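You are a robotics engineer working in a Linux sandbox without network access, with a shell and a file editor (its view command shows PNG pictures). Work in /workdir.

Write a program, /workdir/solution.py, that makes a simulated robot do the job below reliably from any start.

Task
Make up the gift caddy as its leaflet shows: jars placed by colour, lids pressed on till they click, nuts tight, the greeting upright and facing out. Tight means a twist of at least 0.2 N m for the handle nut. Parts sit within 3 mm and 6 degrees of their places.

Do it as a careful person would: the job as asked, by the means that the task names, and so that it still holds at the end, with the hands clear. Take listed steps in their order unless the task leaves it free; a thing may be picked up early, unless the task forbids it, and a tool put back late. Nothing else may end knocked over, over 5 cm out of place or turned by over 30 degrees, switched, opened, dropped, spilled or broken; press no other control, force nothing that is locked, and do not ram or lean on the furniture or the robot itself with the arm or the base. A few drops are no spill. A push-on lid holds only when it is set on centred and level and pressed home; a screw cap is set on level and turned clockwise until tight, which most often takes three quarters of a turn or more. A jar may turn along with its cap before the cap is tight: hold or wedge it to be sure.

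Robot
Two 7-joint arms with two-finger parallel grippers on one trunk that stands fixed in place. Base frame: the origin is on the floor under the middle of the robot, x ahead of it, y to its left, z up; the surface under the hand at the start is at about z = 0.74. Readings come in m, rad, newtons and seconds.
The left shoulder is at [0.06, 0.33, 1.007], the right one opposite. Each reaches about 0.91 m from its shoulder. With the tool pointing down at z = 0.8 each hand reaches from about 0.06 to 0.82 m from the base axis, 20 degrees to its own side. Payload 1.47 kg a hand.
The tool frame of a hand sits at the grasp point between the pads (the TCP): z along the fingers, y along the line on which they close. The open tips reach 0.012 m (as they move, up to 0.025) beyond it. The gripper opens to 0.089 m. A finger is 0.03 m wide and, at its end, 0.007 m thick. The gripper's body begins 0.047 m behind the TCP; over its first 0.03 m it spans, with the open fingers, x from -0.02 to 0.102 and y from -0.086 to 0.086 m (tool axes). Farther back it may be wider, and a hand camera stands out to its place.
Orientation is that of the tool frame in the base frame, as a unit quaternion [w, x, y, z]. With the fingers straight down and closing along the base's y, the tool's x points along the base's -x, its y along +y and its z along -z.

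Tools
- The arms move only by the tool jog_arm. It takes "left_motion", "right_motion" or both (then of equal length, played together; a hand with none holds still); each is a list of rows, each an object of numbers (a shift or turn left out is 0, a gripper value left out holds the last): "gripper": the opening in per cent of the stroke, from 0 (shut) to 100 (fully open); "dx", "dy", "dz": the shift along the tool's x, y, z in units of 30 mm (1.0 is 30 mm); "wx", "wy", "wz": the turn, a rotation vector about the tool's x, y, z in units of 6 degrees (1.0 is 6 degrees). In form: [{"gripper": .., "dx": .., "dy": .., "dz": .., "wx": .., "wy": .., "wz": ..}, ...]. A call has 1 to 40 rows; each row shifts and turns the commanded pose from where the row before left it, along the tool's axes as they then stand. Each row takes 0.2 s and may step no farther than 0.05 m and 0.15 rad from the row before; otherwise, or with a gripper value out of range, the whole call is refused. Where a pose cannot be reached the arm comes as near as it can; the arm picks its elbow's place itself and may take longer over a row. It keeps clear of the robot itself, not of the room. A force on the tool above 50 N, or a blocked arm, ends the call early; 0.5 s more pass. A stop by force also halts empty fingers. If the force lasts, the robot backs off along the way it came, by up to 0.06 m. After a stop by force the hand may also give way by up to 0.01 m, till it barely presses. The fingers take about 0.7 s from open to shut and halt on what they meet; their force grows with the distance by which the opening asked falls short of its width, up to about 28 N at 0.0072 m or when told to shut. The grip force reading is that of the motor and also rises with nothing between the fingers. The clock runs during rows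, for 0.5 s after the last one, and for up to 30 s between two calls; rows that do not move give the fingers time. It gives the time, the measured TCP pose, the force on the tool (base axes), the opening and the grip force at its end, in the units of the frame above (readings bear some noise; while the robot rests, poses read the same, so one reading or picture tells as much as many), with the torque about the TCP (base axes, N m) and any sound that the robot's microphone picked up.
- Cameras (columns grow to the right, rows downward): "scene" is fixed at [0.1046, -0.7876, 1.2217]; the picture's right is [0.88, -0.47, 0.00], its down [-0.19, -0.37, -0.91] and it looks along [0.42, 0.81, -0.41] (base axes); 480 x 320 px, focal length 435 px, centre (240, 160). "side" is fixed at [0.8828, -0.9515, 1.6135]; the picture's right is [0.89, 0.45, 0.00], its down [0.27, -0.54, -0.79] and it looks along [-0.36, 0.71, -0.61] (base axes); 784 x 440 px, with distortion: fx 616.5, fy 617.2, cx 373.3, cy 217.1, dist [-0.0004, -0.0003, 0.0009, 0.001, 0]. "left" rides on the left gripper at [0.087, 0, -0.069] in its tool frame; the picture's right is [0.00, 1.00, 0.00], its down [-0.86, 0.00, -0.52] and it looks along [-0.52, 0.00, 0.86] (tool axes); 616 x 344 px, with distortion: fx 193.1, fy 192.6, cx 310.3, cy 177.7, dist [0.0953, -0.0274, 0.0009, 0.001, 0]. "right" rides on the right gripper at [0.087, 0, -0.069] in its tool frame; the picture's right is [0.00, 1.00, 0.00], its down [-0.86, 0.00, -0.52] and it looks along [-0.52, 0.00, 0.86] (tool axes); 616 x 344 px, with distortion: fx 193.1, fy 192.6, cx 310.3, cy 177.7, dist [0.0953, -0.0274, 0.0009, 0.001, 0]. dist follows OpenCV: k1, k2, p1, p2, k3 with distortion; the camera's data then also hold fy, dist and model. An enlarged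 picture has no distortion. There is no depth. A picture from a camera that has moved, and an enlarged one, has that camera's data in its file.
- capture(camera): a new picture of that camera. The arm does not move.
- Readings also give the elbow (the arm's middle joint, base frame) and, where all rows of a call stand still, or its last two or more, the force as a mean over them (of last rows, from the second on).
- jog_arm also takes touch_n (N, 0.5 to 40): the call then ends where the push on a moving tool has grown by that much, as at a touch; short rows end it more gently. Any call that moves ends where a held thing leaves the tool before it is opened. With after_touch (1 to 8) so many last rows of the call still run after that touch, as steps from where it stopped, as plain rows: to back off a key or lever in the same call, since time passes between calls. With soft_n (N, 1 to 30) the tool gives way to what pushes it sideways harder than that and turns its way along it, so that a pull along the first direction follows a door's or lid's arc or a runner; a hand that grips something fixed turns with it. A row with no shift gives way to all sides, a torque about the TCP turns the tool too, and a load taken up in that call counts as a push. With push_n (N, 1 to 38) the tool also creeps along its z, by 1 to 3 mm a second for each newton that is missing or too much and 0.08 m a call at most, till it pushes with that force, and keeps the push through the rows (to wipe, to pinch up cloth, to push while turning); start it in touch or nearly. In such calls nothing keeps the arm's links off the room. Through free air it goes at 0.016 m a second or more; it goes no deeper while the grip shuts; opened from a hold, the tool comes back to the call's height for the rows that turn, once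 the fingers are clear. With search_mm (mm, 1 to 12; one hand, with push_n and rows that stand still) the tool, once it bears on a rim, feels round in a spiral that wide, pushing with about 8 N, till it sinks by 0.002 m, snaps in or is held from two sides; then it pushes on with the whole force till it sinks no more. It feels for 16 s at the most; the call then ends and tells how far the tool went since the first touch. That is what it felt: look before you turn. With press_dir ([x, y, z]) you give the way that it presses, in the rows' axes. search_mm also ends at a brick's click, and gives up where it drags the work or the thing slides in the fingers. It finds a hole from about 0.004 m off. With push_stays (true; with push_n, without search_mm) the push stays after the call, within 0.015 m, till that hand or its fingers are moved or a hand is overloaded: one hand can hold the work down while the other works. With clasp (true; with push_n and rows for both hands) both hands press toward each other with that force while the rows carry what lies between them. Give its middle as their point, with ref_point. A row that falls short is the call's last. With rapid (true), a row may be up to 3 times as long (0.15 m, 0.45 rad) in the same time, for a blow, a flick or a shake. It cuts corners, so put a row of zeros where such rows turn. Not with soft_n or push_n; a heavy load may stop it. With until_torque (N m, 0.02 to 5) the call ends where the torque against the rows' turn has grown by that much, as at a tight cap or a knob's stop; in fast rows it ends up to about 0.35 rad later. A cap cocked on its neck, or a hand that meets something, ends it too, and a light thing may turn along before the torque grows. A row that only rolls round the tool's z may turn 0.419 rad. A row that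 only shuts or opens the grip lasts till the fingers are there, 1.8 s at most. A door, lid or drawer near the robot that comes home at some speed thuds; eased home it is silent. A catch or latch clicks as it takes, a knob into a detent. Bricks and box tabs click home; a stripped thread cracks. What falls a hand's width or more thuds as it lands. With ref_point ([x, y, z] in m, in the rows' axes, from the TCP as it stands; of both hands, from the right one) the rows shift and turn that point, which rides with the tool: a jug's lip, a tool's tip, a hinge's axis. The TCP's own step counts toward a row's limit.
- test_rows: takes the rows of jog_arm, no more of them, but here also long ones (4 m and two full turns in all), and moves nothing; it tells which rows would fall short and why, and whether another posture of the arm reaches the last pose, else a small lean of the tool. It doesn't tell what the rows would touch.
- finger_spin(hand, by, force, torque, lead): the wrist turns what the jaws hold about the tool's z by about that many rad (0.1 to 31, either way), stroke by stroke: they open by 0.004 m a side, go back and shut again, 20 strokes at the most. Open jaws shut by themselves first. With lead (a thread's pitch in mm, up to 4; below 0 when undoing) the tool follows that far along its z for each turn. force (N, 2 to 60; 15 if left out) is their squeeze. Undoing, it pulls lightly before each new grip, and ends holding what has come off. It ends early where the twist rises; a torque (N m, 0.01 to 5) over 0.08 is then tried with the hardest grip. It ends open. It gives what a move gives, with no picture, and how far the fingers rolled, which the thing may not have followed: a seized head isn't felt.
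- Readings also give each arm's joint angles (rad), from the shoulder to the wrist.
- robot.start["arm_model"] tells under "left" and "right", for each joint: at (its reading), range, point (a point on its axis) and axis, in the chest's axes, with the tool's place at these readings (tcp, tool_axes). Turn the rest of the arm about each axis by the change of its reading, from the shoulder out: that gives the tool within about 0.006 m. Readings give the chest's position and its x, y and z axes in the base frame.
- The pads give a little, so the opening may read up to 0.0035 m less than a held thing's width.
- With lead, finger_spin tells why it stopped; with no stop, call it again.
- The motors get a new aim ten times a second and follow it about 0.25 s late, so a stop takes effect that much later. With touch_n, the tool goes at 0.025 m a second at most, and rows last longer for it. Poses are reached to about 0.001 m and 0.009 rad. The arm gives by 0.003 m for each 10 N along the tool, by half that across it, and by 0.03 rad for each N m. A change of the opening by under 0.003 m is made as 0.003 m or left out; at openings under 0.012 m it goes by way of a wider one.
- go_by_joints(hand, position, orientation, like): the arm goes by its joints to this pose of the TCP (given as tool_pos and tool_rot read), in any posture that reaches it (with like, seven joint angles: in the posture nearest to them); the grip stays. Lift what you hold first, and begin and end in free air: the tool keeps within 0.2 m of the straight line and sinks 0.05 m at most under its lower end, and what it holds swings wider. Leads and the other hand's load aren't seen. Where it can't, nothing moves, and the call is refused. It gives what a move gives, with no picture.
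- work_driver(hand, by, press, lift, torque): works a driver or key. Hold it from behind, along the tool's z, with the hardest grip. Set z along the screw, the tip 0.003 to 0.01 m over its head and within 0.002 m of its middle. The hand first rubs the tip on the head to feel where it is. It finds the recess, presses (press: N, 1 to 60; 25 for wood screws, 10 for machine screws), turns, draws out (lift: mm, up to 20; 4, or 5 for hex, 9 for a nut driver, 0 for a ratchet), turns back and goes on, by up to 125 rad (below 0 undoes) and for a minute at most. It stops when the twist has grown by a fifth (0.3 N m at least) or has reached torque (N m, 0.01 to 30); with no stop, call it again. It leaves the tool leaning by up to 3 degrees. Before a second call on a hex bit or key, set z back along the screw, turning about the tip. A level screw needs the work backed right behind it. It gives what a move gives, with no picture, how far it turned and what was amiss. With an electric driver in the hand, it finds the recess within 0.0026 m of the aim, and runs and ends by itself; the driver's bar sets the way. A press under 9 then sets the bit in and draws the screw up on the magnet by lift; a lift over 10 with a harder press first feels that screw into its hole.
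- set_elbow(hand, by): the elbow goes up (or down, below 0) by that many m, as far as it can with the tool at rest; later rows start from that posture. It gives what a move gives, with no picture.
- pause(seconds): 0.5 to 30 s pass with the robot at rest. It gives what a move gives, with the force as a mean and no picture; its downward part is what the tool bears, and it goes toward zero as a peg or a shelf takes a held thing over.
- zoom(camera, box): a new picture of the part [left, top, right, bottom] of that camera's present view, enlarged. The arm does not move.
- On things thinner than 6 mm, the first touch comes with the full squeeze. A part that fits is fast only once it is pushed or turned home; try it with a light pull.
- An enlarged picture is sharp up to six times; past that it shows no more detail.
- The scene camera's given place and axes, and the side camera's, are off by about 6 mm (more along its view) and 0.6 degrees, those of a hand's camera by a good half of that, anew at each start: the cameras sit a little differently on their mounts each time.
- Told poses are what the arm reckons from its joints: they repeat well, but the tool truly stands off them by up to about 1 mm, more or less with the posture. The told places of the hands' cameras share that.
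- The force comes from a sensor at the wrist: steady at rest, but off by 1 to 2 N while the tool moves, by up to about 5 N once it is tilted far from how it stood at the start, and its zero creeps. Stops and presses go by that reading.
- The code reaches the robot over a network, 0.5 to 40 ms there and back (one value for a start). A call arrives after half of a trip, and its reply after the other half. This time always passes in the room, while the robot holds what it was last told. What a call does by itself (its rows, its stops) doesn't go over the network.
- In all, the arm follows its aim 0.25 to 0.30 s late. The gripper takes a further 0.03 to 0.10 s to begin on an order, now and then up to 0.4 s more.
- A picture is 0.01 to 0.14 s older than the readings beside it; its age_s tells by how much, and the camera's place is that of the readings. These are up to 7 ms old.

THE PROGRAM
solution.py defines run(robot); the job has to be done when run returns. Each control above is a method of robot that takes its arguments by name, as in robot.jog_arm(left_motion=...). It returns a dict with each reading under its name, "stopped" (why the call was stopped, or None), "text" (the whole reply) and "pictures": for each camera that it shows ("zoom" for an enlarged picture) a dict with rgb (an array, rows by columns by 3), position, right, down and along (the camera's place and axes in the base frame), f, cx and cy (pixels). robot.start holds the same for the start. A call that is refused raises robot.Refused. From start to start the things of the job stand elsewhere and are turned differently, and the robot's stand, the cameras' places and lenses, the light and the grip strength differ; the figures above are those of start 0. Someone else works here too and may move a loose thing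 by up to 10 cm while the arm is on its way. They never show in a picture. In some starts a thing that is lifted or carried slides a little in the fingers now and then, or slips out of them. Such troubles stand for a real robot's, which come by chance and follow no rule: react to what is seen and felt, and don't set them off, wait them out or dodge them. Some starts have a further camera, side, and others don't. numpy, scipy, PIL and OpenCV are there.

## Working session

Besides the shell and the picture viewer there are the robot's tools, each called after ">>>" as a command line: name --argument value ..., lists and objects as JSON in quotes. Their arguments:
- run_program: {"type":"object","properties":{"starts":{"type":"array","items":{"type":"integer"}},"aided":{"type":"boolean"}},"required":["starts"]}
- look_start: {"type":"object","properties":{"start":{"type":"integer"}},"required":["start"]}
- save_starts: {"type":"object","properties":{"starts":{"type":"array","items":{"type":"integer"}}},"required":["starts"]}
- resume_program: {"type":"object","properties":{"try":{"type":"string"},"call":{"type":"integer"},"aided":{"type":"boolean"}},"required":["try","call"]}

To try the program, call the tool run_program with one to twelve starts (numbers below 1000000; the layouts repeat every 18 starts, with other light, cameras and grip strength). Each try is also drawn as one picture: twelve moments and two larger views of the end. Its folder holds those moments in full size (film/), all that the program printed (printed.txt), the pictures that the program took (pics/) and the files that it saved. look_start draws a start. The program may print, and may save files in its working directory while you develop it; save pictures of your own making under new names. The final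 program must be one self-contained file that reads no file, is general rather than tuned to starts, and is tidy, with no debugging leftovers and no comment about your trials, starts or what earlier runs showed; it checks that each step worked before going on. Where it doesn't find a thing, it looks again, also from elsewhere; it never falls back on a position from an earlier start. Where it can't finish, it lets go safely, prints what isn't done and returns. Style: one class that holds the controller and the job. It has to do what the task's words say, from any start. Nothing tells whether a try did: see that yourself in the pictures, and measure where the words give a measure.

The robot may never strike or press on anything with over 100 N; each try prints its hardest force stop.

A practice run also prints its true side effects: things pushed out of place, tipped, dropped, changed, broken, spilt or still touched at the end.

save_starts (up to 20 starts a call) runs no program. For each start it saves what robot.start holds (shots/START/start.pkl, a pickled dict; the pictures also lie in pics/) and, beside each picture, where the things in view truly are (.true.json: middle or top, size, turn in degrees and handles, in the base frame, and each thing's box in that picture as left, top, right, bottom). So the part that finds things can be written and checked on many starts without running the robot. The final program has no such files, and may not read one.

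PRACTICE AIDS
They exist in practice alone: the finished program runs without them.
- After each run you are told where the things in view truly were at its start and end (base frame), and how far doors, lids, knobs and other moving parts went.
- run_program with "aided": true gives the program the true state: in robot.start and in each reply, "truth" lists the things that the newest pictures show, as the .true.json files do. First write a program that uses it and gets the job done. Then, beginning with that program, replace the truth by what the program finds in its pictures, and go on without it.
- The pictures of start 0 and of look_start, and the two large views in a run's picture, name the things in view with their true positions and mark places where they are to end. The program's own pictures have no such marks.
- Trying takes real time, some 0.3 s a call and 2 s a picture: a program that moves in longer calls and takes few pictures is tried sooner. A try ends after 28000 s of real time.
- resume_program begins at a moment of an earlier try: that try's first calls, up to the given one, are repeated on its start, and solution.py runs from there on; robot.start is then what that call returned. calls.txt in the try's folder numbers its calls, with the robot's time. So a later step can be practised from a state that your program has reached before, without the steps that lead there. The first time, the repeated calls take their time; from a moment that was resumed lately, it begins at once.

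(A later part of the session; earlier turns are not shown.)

```bash
cd /workdir && cat src/p5_control.py
```

```text
# ---------------------------------------------------------------- the controller and the job

def remembered(method):
    """Work a plan out only once for the same arguments, till the job forgets its plans."""
    @wraps(method)
    def recall(self, *arguments):
        key = method, *(value.tobytes() if isinstance(value, np.ndarray) else id(value) if isinstance(value, Record) else value
                        for value in arguments)
        if key not in self.plans:
            self.plans[key] = method(self, *arguments)
        return self.plans[key]

    return recall


class CaddyJob:
    """Drives the two arms through the leaflet's steps. A step that goes wrong raises RuntimeError."""

    def __init__(self, robot):
        self.robot = robot
        self.state = robot.start
        chest = pose(self.state["chest position"])
        self.chains = {hand: arm_chain(self.state["arm_model"][hand], chest) for hand in HANDS}
        self.aim = {hand: self.tool(hand) for hand in HANDS}
        self.aim_exact = dict.fromkeys(HANDS, False)
        self.mount = dict.fromkeys(HANDS, MOUNT)
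        self.gains = {}
        self.held = dict.fromkeys(HANDS)
        self.board = Record(name="board", model=MODELS["board"], frame=None)
        self.caddy = Record(name="caddy", model=MODELS["caddy"], frame=None)
        self.leaflet = Record(name="leaflet", model=MODELS["leaflet"], frame=None)
        self.racks = []
        self.things = [Record(name=f"{kind} {i}", kind=kind, model=MODELS[kind], frame=None, last_seen=None, home=None,
                              studied=False, fastened=False, grasp=None, in_hand=None, put=None,
                              tries=0, bumps=0, slides=0, troubles=0)
                       for i, (kind, _, _) in enumerate(sum(STEPS, []))]
        self.steps = [[Record(name=f"place {i}", kind=kind, anchor=self.caddy, home=home, entry=entry * MM, thing=None)
                       for i, (kind, home, entry) in enumerate(step)] for step in STEPS]
        self.focus = None
        self.in_doubt = False
        self.sweeps = 0
        self.failures = Counter()
        self.plans = {}

    # ------------------------------------------------------------ readings and the room

    def call(self, control, **arguments):
        """Use one of the robot's controls, and notice if a hand has lost its load. Returns why it stopped, or None."""
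        try:
            self.state = getattr(self.robot, control)(**arguments)
        except self.robot.Refused as refusal:
            raise RuntimeError(f"{control} was refused: {refusal}") from None
        stopped = self.state["stopped"]
        for hand, thing in self.held.items():
            if thing and ("left the tool" in (stopped or "") or self.opening(hand) < max(thing.grasp.width - 0.008, MM)):
                self.lose_aim(hand)
                self.held[hand], thing.frame = None, self.tool(hand) @ thing.in_hand
                self.lose(thing)
                raise RuntimeError(f"the {thing.kind} slipped out")
        return stopped

    def tool(self, hand):
        w, x, y, z = self.state[hand + "_tool_rot"]
        return pose(self.state[hand + "_tool_pos"], Rotation.from_quat([x, y, z, w]).as_matrix())

    def opening(self, hand):
        return self.state[hand + "_opening"]

    def joints(self, hand):
        return np.array(self.state[hand + "_joint angles"])

    def bodies(self, hand, frame=pose()):
        """The hand and what it holds, each with its pose in the tool's frame, or with the tool at the given pose."""
        thing = self.held[hand]
        return [(hand_at(self.opening(hand)), frame)] + ([(thing.model, frame @ thing.in_hand)] if thing else [])

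    def supports(self):
        return [(self.board.model, self.board.frame), (TABLE, self.board.frame)]

    def obstacles(self, *without):
        """What stands on the board and the table, as far as it is known."""
        return [(thing.model, thing.frame) for thing in (self.caddy, self.leaflet, *self.racks, *self.things)
                if thing.frame is not None and thing not in without and thing not in self.held.values()]

    def loose(self):
        """The things that lie about, as far as they have been found."""
        return [thing for thing in self.things if thing.frame is not None and thing.home is None and thing not in self.held.values()]

    def missing(self):
        return [thing for thing in self.things if thing.frame is None]

    @staticmethod
    def middle(thing):
        return carry(thing.frame, thing.model.middle)

    @staticmethod
    def lose(thing):
        thing.last_seen, thing.frame, thing.studied, thing.fastened = thing.frame, None, False, False

    def place_caddy(self, frame):
        self.caddy.frame = frame
        for thing in self.things:
            if thing.home is not None:
                thing.frame = frame @ thing.home

    # ------------------------------------------------------------ moving

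    def jog(self, hand, frames, **options):
        """Lead the tool through the poses, one row each. Returns why it stopped, or None."""
        for first in range(0, len(frames), 40):
            way, rows = [self.aim[hand], *frames[first:first + 40]], []
            for before, after in zip(way, way[1:]):
                step = inverse(before) @ after
                values = np.r_[step[:3, 3] / 0.03, turn_vector(step) / np.radians(6)].round(7)
                rows.append(dict(zip(("dx", "dy", "dz", "wx", "wy", "wz"), map(float, values))))
            stopped = self.call("jog_arm", **{hand + "_motion": rows}, **options)
            self.aim[hand] = way[-1]
            if stopped:
                self.lose_aim(hand)
                if "row's line" in stopped:
                    line = [blend(a, b, share) for a, b in zip(way, way[1:]) for share in np.linspace(0, 1, 21)]
                    self.aim[hand] = min(line, key=lambda frame: stride(frame, self.aim[hand], 0.005))
                return stopped
        return None

    def lose_aim(self, hand):
        self.aim[hand], self.aim_exact[hand] = self.tool(hand), False

    def through(self, hand, waypoints, step=0.025):
        """The poses of the rows that lead straight from one waypoint to the next."""
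        return [frame for a, b in zip([self.aim[hand], *waypoints], waypoints) for frame in straight(a, b, step)]

    def move(self, hand, *waypoints, step=0.025, settle=3):
        """Go through free air from waypoint to waypoint, and let the arm come to rest."""
        stopped = self.jog(hand, self.through(hand, waypoints, step) + [waypoints[-1]] * settle)
        if stopped:
            raise RuntimeError(stopped)
        if np.linalg.norm(self.tool(hand)[:3, 3] - waypoints[-1][:3, 3]) > 0.005:
            self.lose_aim(hand)
            raise RuntimeError(f"the {hand} hand fell short")

    def creep(self, hand, *waypoints, step=0.02):
        """Go from waypoint to waypoint, ready to stop at a touch."""
        if self.jog(hand, self.through(hand, waypoints, step) + [waypoints[-1]] * 3, touch_n=8):
            raise RuntimeError("something is in the way")

    def arrive(self, hand, goal):
        """Bring the tool exactly to a pose close by. Returns the shift by which its aim had to be put off for that.

        The motors leave out small steps, so each try comes from a little farther off.
        """
        shift = pose()
        for _ in range(3):
            self.move(hand, shift @ lifted(goal, 0.004) @ spin(2, 1.6), shift @ goal, step=0.012)
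            miss = (goal - self.tool(hand))[:3, 3] * (1, 1, 0)
            print("ARRIVE", show(self.tool(hand), goal), end=" ")  # DEV
            if np.linalg.norm(miss) < 0.7 * MM:
                break
            shift = pose(0.8 * miss) @ shift
        return self.aim[hand] @ inverse(goal)

    def posture(self, hand, frame):
        """Joint angles that reach the pose with the arm clear of the room, or None."""
        for swing in SWINGS:
            angles = joints_for(self.chains[hand], frame, swing)
            if angles is not None and arm_clear(self.chains[hand], angles, self.board.frame):
                return angles
            if angles is None and not swing:
                break
        return None

    def set_posture(self, hand, swing):
        """Bring the elbow back to its place. Going by the joints also tells the exact pose that the arm is commanded to."""
        goal = self.aim[hand]
        angles = joints_for(self.chains[hand], goal, swing)
        if angles is None or abs(angles[6] - self.joints(hand)[6]) > 2 \
                or (abs(self.joints(hand)[2] - swing) < 0.25 and (self.aim_exact[hand] or self.held[hand])):
            return
        x, y, z, w = map(float, Rotation.from_matrix(goal[:3, :3]).as_quat())
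        stopped = self.call("go_by_joints", hand=hand, position=goal[:3, 3].tolist(), orientation=[w, x, y, z],
                            like=angles.tolist())
        self.aim_exact[hand] = True
        if stopped:
            self.lose_aim(hand)
            raise RuntimeError(stopped)

    def ladder(self, hand, frame, height):
        """Poses that lead from this one up by the height, drawn toward the shoulder where the arm needs it, or None."""
        chain = self.chains[hand]
        inward = unit((chain.points[0] - frame[:3, 3]) * (1, 1, 0))
        rungs, pull = [frame], 0.0
        for rise in np.linspace(0, height, int(np.ceil(max(height - MM, 0) / 0.02)) + 1)[1:]:
            while stretch(chain, pose(UP * rise + inward * pull) @ frame) > FULL_STRETCH - 0.003:
                pull += 0.003
                if pull > rise + 0.01:
                    return None
            rungs.append(pose(UP * rise + inward * pull) @ frame)
        return rungs

    def way_out(self, hand, frame, fingers):
        """Poses that lead the empty hand from this one back along its fingers and up above everything, or None."""
        backed = frame @ pose((0, 0, -0.012 - 0.06 * abs(frame[2, 1])))
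        rungs = self.ladder(hand, backed, SAFE_Z - lowest([(fingers, pose())], backed))
        return rungs and [frame, *rungs]

    def crossing(self, hand, goal, swing):
        """Poses that lead to the goal by an even change of the joints, or None."""
        chain = self.chains[hand]
        begin, end = (joints_for(chain, frame, swing) for frame in (self.aim[hand], goal))
        if end is None:
            return None
        if begin is None or abs(begin[6] - self.joints(hand)[6]) > 2:
            begin = self.joints(hand)
        errors = inverse(forward(chain, begin)[0]) @ self.aim[hand], inverse(forward(chain, end)[0]) @ goal
        return np.array([forward(chain, begin + (end - begin) * share)[0] @ blend(*errors, share)
                         for share in np.linspace(0, 1, 3 + int(np.abs(end - begin) @ (50, 50, 0, 30, 25, 25, 12)))])

    def detours(self, hand, crossing):
        """The crossing as it is and bent to either side, each raised to pass over what is in its way; the best first.

        An empty hand keeps above everything. A load is carried over the board, and low where the way is known.
        """
        thing, wanting = self.held[hand], skyline(self.obstacles())
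        points = np.vstack([carry(place, body.hull) for body, place in self.bodies(hand)])
        points = points @ crossing[:, :3, :3].transpose(0, 2, 1)
        floor = crossing[:, 2, 3].copy()
        if thing and not self.in_doubt:
            floor[1:-1] = 0
        else:
            floor = np.maximum(floor, SAFE_Z - 0.002 - points[..., 2].min(1))
        shares, line = np.linspace(0, 1, len(crossing))[:, None], (crossing[-1] - crossing[0])[:3, 3]
        aside = unit(np.cross(UP, line)) if np.hypot(*line[:2]) > 0.02 else unit(crossing[0, :3, 3] * (1, 1, 0))
        offers = []
        for bend, skew in [(0, 1), *product((-0.04, 0.04, -0.08, 0.08, -0.13, 0.13), (0.5, 1, 2) if thing else (1,))]:
            way = crossing.copy()
            way[:, :3, 3] += bend * np.sin(np.pi * shares ** skew) * aside
            swept = points + way[:, None, :3, 3]
            run = np.r_[0, np.cumsum(np.linalg.norm(np.diff(swept[:, ::20, :2], axis=0), axis=2).mean(1))]
            needed = np.maximum(way[:, 2, 3] + wanting(swept), floor)
            way[:, 2, 3] = (needed - np.abs(run[:, None] - run)).max(1)
            steps = np.linalg.norm(np.diff(np.vstack([crossing[0, :3, 3], way[:, :3, 3], crossing[-1, :3, 3]]), axis=0), axis=1)
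            cost = steps.sum() * 0.03
            if thing:
                middles = way[:, :3, :3] @ carry(thing.in_hand, thing.model.middle) + way[:, :3, 3]
                brink = distance_to(TABLE.shape, carry(inverse(self.board.frame), middles - (0.07, 0.07, 0)) * (1, 1, 0) - 0.02 * UP)
                cost += (steps[1:] + steps[:-1]) / 2 @ (middles[:, 2] - BOARD_TOP + 3 * np.maximum(brink, 0))
            offers.append((cost, way))
        return [way for _, way in sorted(offers, key=lambda offer: offer[0])]

    def route(self, hand, goal, ahead=()):
        """The poses up, across and down to the goal, and a swing of the elbow that suits them and the poses ahead; or None."""
        chain, bodies = self.chains[hand], self.bodies(hand)
        others = self.bodies(OTHER[hand], self.tool(OTHER[hand]))
        room = 0.55 * min(gap(body, end @ place, others) for end in (self.aim[hand], goal) for body, place in bodies)

        def suits(frame, swing):
            angles = joints_for(chain, frame, swing)
            return angles is not None and arm_clear(chain, angles, self.board.frame)

        for swing in SWINGS:
            crossing = self.crossing(hand, goal, swing) if all(suits(frame, swing) for frame in (goal, *ahead)) else None
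            for way in self.detours(hand, crossing) if crossing is not None else ():
                up, down = (self.ladder(hand, end, (top - end)[2, 3]) for end, top in ((self.aim[hand], way[0]), (goal, way[-1])))
                if up is None or down is None:
                    continue
                way[:, :3, 3] += np.linspace((up[-1] - way[0])[:3, 3], (down[-1] - way[-1])[:3, 3], len(way))
                if all(stretch(chain, frame) < FULL_STRETCH and suits(frame, swing) for frame in way[4::4]) \
                        and all(gap(body, frame @ place, others) >= room for frame in (*up, *way[::2], *down) for body, place in bodies):
                    return up, way, down[::-1], swing
        return None

    def travel(self, hand, goal, ahead=()):
        """Bring the hand to a pose in free air. The elbow wanders as the wrist rolls, and is set back on the way."""
        route = self.route(hand, goal, ahead)
        if route is None:
            raise RuntimeError(f"no free way for the {hand} hand")
        up, way, down, swing = route
        step = 0.03 if self.held[hand] else 0.045
        rows = self.through(hand, up[1:2], 0.007) + up[2:] + up[1:][-1:] * 2
        if abs(self.joints(hand)[2] - swing) > 0.3:
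            self.move(hand, *rows, up[-1], step=step, settle=0)
            self.set_posture(hand, swing)
            rows = []
        last = mark = way[0]
        for frame, following in zip(way[1:-1], way[2:]):
            if stride(last, following, step) > 1:
                rows.append(last := frame)
                if angle_between(frame, mark) > 1.1 and angle_between(frame, goal) > 0.4:
                    self.move(hand, *rows, step=step, settle=0)
                    self.set_posture(hand, swing)
                    rows, mark = [], frame
        self.move(hand, *rows, *down[:1] * (len(down) > 1), *down, step=step)
        self.set_posture(hand, swing)

    def park(self, hand, target=None, across=None):
        """Put the hand aside with its camera facing the target, and looking along `across` as far as it can."""
        board = np.array([0.55, 0.0]) if self.board.frame is None else self.board.frame[:2, 3]
        target = np.r_[board, 0] if target is None else target
        offers = []
        for x in (0.3, 0.37, 0.45, 0.53, 0.61):
            spot = np.array([x, board[1] + 0.4 * SIDE[hand], 1.0])
            sight = unit((target - spot) * (1, 1, 0))
            frame = pose(spot) @ spin(2, np.degrees(np.arctan2(sight[1], sight[0]))) @ spin(1, -20) @ DOWN
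            slant = 1 if across is None else abs(sight @ across)
            moved = np.linalg.norm(spot - self.aim[hand][:3, 3])
            if self.posture(hand, frame) is not None and gap(hand_at(STROKE), frame, self.obstacles()) >= 0.03:
                offers.append((0.1 * moved - min(slant, 0.4), moved, frame))
        for _, moved, frame in sorted(offers, key=lambda offer: offer[0]):
            if moved < 0.01 and angle_between(frame, self.aim[hand]) < 0.35:
                break
            if self.route(hand, frame):
                self.travel(hand, frame)
                break
        if not self.held[hand] and self.opening(hand) < STROKE - 0.01:
            self.set_grip(hand, STROKE)

    def make_way(self, hand):
        """Get the other hand out of this one's way."""
        other = OTHER[hand]
        middle = 0.0 if self.board.frame is None else self.board.frame[1, 3]
        if abs(SIDE[other] * (self.tool(other)[1, 3] - middle) - 0.4) > 0.01:
            self.park(other)

    def set_grip(self, hand, width):
        percent = float(np.clip(100 * width / STROKE, 0, 100))
        if self.call("jog_arm", **{hand + "_motion": [{"gripper": percent}, {}]}):
            self.lose_aim(hand)
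```

```bash
cd /workdir && cat src/p8_steps.py src/p9_run.py
```

```text
    # ------------------------------------------------------------ the steps

    def rise(self, hand):
        """Leave the work gently, and go up above everything."""
        frame, bodies = self.aim[hand], self.bodies(hand)
        if lowest(bodies, frame) < SAFE_Z - 0.005:
            rungs = self.ladder(hand, frame, SAFE_Z - lowest(bodies, frame)) if self.held[hand] \
                else self.way_out(hand, frame, bodies[0][0])
            rungs = rungs or [frame, lifted(frame, 0.05)]
            self.move(hand, *self.through(hand, rungs[1:3], 0.007), *rungs[3:])

    def let_go(self, hand, width):
        self.held[hand] = None
        self.set_grip(hand, max(width + NARROW, 0.0125, self.opening(hand)))

    def grip(self, hand, thing, grasp):
        """Shut the fingers, and check that they have the thing between them."""
        self.set_grip(hand, 0)
        print("GRIP", hand, thing.name, round(self.opening(hand) * 1000, 1), show(self.tool(hand), self.aim[hand]))  # DEV
        if not max(grasp.width - 0.005, MM) < self.opening(hand) < grasp.width + 0.003:
            self.set_grip(hand, grasp.width + NARROW)
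            raise RuntimeError(f"the fingers missed the {thing.kind}")
        self.held[hand], thing.grasp, thing.in_hand = thing, grasp, inverse(grasp.frame)
        thing.slides = thing.troubles = 0

    def come_down(self, hand, thing, rungs):
        """Come down to a resting thing in two stages, with a look before each. rungs() gives the way up from it."""
        self.travel(hand, rungs()[-1], rungs()[:1])
        for level in (carry(thing.frame, thing.model.hull)[:, 2].max() + 0.03, 0):
            if not self.confirm(thing, [self.picture_of(hand, thing, 0.015)]):
                raise RuntimeError(f"the {thing.kind} is not where it was")
            way = [rung for rung in rungs()[::-1]
                   if lowest(self.bodies(hand), rung) >= level and rung[2, 3] < self.aim[hand][2, 3] + MM]
            if way:
                self.creep(hand, *way)

    def fetch(self, thing, pick):
        """Take hold of the thing as planned."""
        hand, grasp = pick.hand, pick.grasp

        def rungs():
            way = self.way_out(hand, thing.frame @ pick.turned @ grasp.frame, hand_at(self.opening(hand)))
            if way is None:
                raise RuntimeError(f"the {thing.kind} is out of reach")
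            return way

        self.set_grip(hand, grasp.width + pick.slack)
        self.come_down(hand, thing, rungs)
        self.grip(hand, thing, grasp)
        thing.frame = thing.frame @ pick.turned

    def stand_by(self, hand, put):
        """Have the other hand watch the place where a thing is to be put."""
        if put is None or put.place is None:
            self.make_way(hand)
        else:
            tool = self.goal(put.place) @ put.turned @ put.grasp.frame
            self.park(OTHER[hand], tool[:3, 3], tool[:3, 1])

    def hand_over(self, giver, thing, meeting):
        """Pass the thing to the other hand in the air."""
        taker, grasp, second = OTHER[giver], thing.grasp, meeting.second

        def target():
            return self.tool(giver) @ thing.in_hand @ meeting.turned @ second.frame

        self.set_grip(taker, second.width + WIDE)
        self.travel(giver, meeting.frame @ grasp.frame)
        self.travel(taker, target() @ pose((0, 0, -APPROACH)), [target()])
        points = carry(self.tool(giver) @ thing.in_hand, thing.model.hull)
        self.measure_load(giver, [self.picture(hand, points, 0.025) for hand in (giver, taker)])
        if gap(hand_at(self.opening(taker)), target(), [(hand_at(self.opening(giver)), self.tool(giver))]) < 0.004:
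            self.park(taker)
            return
        try:
            self.creep(taker, target() @ pose((0, 0, -APPROACH)), target(), step=0.005)
            self.held[giver] = None
            self.grip(taker, thing, second)
        except RuntimeError:
            self.held[giver] = thing if thing.frame is not None else None
            self.move(taker, self.aim[taker] @ pose((0, 0, -APPROACH)), step=0.01)
            self.park(taker)
            raise
        self.let_go(giver, grasp.width)
        self.move(giver, self.aim[giver] @ pose((0, 0, -APPROACH)), step=0.01, settle=0)
        self.park(giver)

    def lower(self, hand, goal, entry):
        """Slide the load down to the goal, slowly where it enters and where it lands. Returns whether it went in."""
        marks = [(entry - 0.003, 0.0015), (0.005, 0.004)] if entry > 0.012 else []
        rows = [self.aim[hand]]
        for height, step in marks + [(-0.005, 0.0015)]:
            rows += straight(rows[-1], lifted(goal, height), step)
        stopped = self.jog(hand, rows[1:], touch_n=4)
        print("LOWER", (stopped or "")[:18], show(self.tool(hand), goal), self.state[hand + "_wrist_force"])  # DEV
        return self.tool(hand)[2, 3] - goal[2, 3] < min(0.009, entry - 0.0012)

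    def insert(self, hand, thing, put):
        """Carry the held thing to its place or a rest, and set it in. Returns False if that has to be planned anew."""
        place, hover = put.place, put.place.entry + 0.012

        def target():
            return self.goal(place) @ put.turned @ inverse(thing.in_hand)

        def rungs(goal, height):
            way = self.ladder(hand, lifted(goal, hover), height)
            if way is None:
                raise RuntimeError(f"the place for the {thing.kind} is out of reach")
            return way

        self.stand_by(hand, put)
        points = np.vstack([carry(frame, body.hull) for body, frame in self.bodies(hand, lifted(target(), hover))])
        self.travel(hand, rungs(target(), skyline(self.obstacles())(points))[-1], [target()])
        while self.sight(hand, thing, place):
            goal = pose(self.goal(place)[:3, :2] @ SEARCH[thing.bumps % len(SEARCH)] * MM) @ target()
            height = (self.aim[hand] - goal)[2, 3] - hover
            if height > 0.035:
                self.creep(hand, *rungs(goal, height)[::-1])
                continue
            shift = self.arrive(hand, lifted(goal, place.entry + 0.005))
            if self.lower(hand, shift @ goal, place.entry):
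                return True
            self.move(hand, lifted(self.aim[hand], (goal - self.aim[hand])[2, 3] + hover), step=0.004)
            thing.bumps += 1
            if thing.bumps % len(SEARCH) == 0:
                raise RuntimeError(f"the {thing.kind} does not go in")
        return False

    def deliver(self, hand, thing, put):
        """Set the held thing into its place or onto a rest, fasten it there, let go and look how it sits."""
        place, final = put.place, put.place in self.open_places()
        thing.frame, self.focus = self.tool(hand) @ thing.in_hand, self.goal(place)[:3, 3]
        in_place = final and self.seated(thing, place, 0.002) and (thing.kind == "nut" or thing.kind == "lid" and thing.tries % 3 < 2)
        if not in_place and not self.insert(hand, thing, put):
            return
        thing.tries += final
        frame = self.goal(place) if final else place.anchor.frame @ place.lies
        offset = carry(self.tool(hand) @ thing.in_hand, thing.model.middle) - carry(frame, thing.model.middle)
        thing.frame, thing.studied = pose(offset * (1, 1, 0)) @ frame, not final and place.lies is place.home
        self.let_go(hand, thing.grasp.width)
        if final and thing.kind in FASTENED:
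            (self.press if thing.kind == "lid" else self.tighten)(hand, thing)
        thing.fastened = final
        self.rise(hand)
        if final and thing.kind != "plaque":
            self.look_back(hand, thing)

    def look_back(self, hand, thing):
        """Measure a thing that the hand has just left in the caddy."""
        views = [self.picture_of(hand, self.caddy), self.picture_of(hand, thing)]
        self.track_caddy(views[:1])
        views.append(self.watch(hand, carry(thing.frame, thing.model.hull), self.caddy))
        thing.studied = self.confirm(thing, views, height=2, tilt=0.01 if thing.kind in ROUND else 1)

    def count_in(self, thing, place):
        """Take a thing that sits well in its place as done. Jars and lids are measured once more when all are in."""
        print("DONE", thing.name, (np.array(misplacement(thing.kind, thing.frame, self.goal(place))) * 1000).round(1), show(thing.frame, self.goal(place)))  # DEV
        thing.home, thing.studied, place.thing = inverse(self.caddy.frame) @ thing.frame, False, thing
        if thing.kind in JARS:
            self.steps[3][self.steps[2].index(place)].anchor = thing

    def inspect(self, places):
        """Measure from several sides the jars or lids in these places. A lid also tells where its jar stands."""
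        middle = carry(self.caddy.frame, (0, 0, 0.05))
        views = self.look_round(self.free_hand(middle), middle, 0.11, 0.27, (0.05, 0.35, 0.65, 0.95), 10)
        self.track_caddy(views)
        for place in places:
            thing = place.thing
            thing.studied = self.confirm(thing, views)
            if not thing.studied:
                place.thing = thing.home = None
                self.lose(thing)
            elif thing.kind == "lid":
                place.anchor.home = thing.home @ inverse(place.home)
        self.place_caddy(self.caddy.frame)

    def centre(self, lid, cell):
        """Bring a jar with its lid on to the middle of its cell. Returns whether it had to be moved."""
        def shift():
            return pose((self.goal(cell) - lid.frame)[:3, 3] * (1, 1, 0))

        self.plans = {}
        pick = np.linalg.norm(shift()[:3, 3]) > (1.1 + 0.3 * lid.tries) * MM and self.any_pick(lid)
        print("CENTRE", (shift()[:3, 3] * 1000).round(1), bool(pick))  # DEV
        if pick:
            lid.tries, lid.studied, way = lid.tries + 1, False, shift()
            self.make_way(pick.hand)
            self.fetch(lid, pick)
            self.held[pick.hand] = None
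            self.arrive(pick.hand, way @ self.tool(pick.hand))
            lid.frame = shift() @ lid.frame
            lid.home = inverse(self.caddy.frame) @ lid.frame
            self.let_go(pick.hand, lid.grasp.width)
            self.rise(pick.hand)
        return bool(pick)

    def press(self, hand, lid):
        """Press on a lid with the shut finger tips, harder step by step, till it clicks.

        Under the load the arm yields away from its shoulder, so each step steers against that.
        """
        top = pose(carry(lid.frame, (0, 0, 0.014 + tip_reach(0)))) @ spin(2, heading(self.aim[hand]) + 180) @ DOWN
        self.move(hand, lifted(self.aim[hand], 0.016), lifted(top, 0.008), step=0.007, settle=0)
        self.set_grip(hand, 0)
        inward = unit((self.chains[hand].points[0] - top[:3, 3]) * (1, 1, 0))
        idle, aim, clicked = np.array(self.state[hand + "_wrist_force"]), top, False
        force = np.zeros(3)
        while not clicked and force[2] < 38 and aim[2, 3] > top[2, 3] - 0.04:
            drift = ((self.tool(hand) - top)[:3, 3] - 0.0002 * force) * (1, 1, 0)
            aim = pose(0.001 * inward - 0.7 * drift - 0.004 * UP) @ aim
            stopped = self.jog(hand, self.through(hand, [aim], 0.003) + [aim])
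            force, clicked = self.state[hand + "_wrist_force"] - idle, "snap" in self.state.get("heard", "")
            if stopped:
                break
        print("PRESS", stopped, show(aim, top), show(self.tool(hand), top), force.round(1), self.state.get("heard"))  # DEV
        self.move(hand, top, lifted(top, 0.008), step=0.004, settle=0)
        if not clicked:
            raise RuntimeError("the lid did not click")

    def tighten(self, hand, nut):
        """Screw down the nut that the hand has just let go of, stroke by stroke, till it takes the torque.

        The fingers bear down on it as they turn, which keeps the light caddy from turning along.
        """
        height = (self.tool(hand) @ nut.in_hand - nut.frame)[2, 3]
        x, y, _ = self.chains[hand].points[0] - nut.frame[:3, 3]
        seat = pose(nut.frame[:3, 3] + UP * (0.005 + tip_reach(nut.grasp.width))) @ spin(2, np.degrees(np.arctan2(y, x))) @ DOWN
        stops = 0
        for _ in range(22):
            level = lifted(seat, max(height, 0))
            self.move(hand, level, level @ spin(2, -80), settle=2)
            idle = self.state[hand + "_moment"][2]
            self.set_grip(hand, 0)
            if self.opening(hand) < nut.grasp.width - 0.004:
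                break
            stroke = self.through(hand, [lifted(level, -0.0025) @ spin(2, roll) for roll in (-80, 80)])
            stopped = self.jog(hand, stroke, until_torque=0.2)
            twist = self.state[hand + "_moment"][2] - idle
            print("SPIN", round(height * 1000, 1), (stopped or "")[:60], round(twist, 2), self.state[hand + "_wrist_force"], self.state.get("heard", ""))  # DEV
            self.set_grip(hand, nut.grasp.width + NARROW)
            stops += bool(stopped)
            if height < 0.003 and (twist > 0.25 or (stopped and stops > 1)):
                return
            if stops > 2:
                break
            height -= 160 / 360 * LEAD
        raise RuntimeError("the nut did not come tight")

    def open_places(self):
        """The places that are still empty in the leaflet's earliest unfinished step."""
        for step in self.steps:
            places = [place for place in step if place.thing is None]
            if places:
                return places
        return []

    def advance(self, places):
        """Do the next thing toward filling these places: carry on what is held, or check, or take, a thing for them."""
        for hand, thing in self.held.items():
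            if thing:
                put = thing.put or (self.replan(hand, thing, places) if thing.troubles < 2 else self.put_aside(hand, thing))
                thing.put = None
                print("LEG", self.state["clock"], hand, "handover" if put.place is None else "place" if put.place in places else "rest")  # DEV
                return self.hand_over(hand, thing, put) if put.place is None else self.deliver(hand, thing, put)
        for thing, place in product(self.loose(), places):
            if thing.kind == place.kind and not thing.studied:
                self.focus = self.middle(thing)
                return self.study(thing)
            if thing.kind == place.kind and (thing.fastened or thing.kind not in FASTENED) \
                    and self.seated(thing, place, (1.6 + 0.3 * thing.tries) * MM):
                return self.count_in(thing, place)
        cells, tops = self.steps[2:4]
        below = {"lid": [cell for cell, top in zip(cells, tops) if top.thing is None], "bar": tops}.get(places[0].kind, [])
        self.focus = self.middle(self.caddy)
        if not all(place.thing.studied for place in below):
            return self.inspect(below)
        if below is tops and sum(self.centre(top.thing, cell) for cell, top in zip(cells, tops)):
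            return None
        chosen = self.choose(places)
        if chosen is None:
            raise RuntimeError(f"the {places[0].kind} cannot be taken")
        thing, pick = chosen
        print("PLAN", self.state["clock"], thing.name, pick.hand, round(lean(inverse(pick.grasp.frame))), round(pick.total, 1))  # DEV
        self.failures[thing.name, pick.hand, id(pick.grasp)] += 1
        self.focus = self.middle(thing)
        self.stand_by(pick.hand, pick.put)
        self.fetch(thing, pick)
        thing.put, thing.fastened = pick.put, False
        return None

    def set_down(self, hand):
        """Lower the load just where it is till it touches something, and let go."""
        thing, frame = self.held[hand], self.aim[hand]
        self.jog(hand, self.through(hand, [lifted(frame, TABLE_TOP - lowest(self.bodies(hand), frame))], 0.005), touch_n=4)
        thing.frame = self.tool(hand) @ thing.in_hand
        self.lose(thing)
        self.let_go(hand, thing.grasp.width + 0.005)

    def recover(self):
        """After a setback, bring the hands up and find out how things stand."""
        self.in_doubt = True
        for hand, thing in self.held.items():
            if thing and thing.troubles > 3:
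                self.set_down(hand)
            if not self.held[hand] and self.opening(hand) < 0.012:
                self.set_grip(hand, 0.0125)
            self.rise(hand)
        if not self.missing():
            self.review(self.focus)
        self.search()
        for thing in self.things:
            thing.studied = thing.studied and thing.home is None
        self.in_doubt = False

    def finish(self):
        """Put down what is still held, clear the hands away, and tell what isn't done."""
        for hand in HANDS:
            with suppress(RuntimeError):
                for _ in range(3):
                    if thing := self.held[hand]:
                        self.deliver(hand, thing, self.put_aside(hand, thing))
            with suppress(RuntimeError):
                if self.held[hand]:
                    self.set_down(hand)
            with suppress(RuntimeError):
                self.rise(hand)
                self.park(hand)
        undone = Counter(place.kind for step in self.steps for place in step if place.thing is None)
        print("Not in place:", ", ".join(f"{count} x {kind}" for kind, count in undone.items()) if undone else "nothing")

    def work(self):
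        """Do the steps in their order, and try again after a setback, for as long as there is hope."""
        surveyed, upset, setbacks = False, False, 0
        for _ in range(300):
            if not self.open_places() or setbacks > (20 if surveyed else 3) or self.sweeps > 4:
                break
            try:
                if not surveyed:
                    self.survey(setbacks)
                    surveyed = True
                elif upset:
                    self.recover()
                self.search()
                upset = False
                checkpoint(self)  # DEV
                self.advance(self.open_places())
            except RuntimeError as trouble:
                print("Setback:", trouble)
                setbacks, upset = setbacks + 1, surveyed
                for thing in filter(None, self.held.values()):
                    thing.troubles, thing.put = thing.troubles + 1, None
        self.finish()


def run(robot):
    CaddyJob(robot).work()
```

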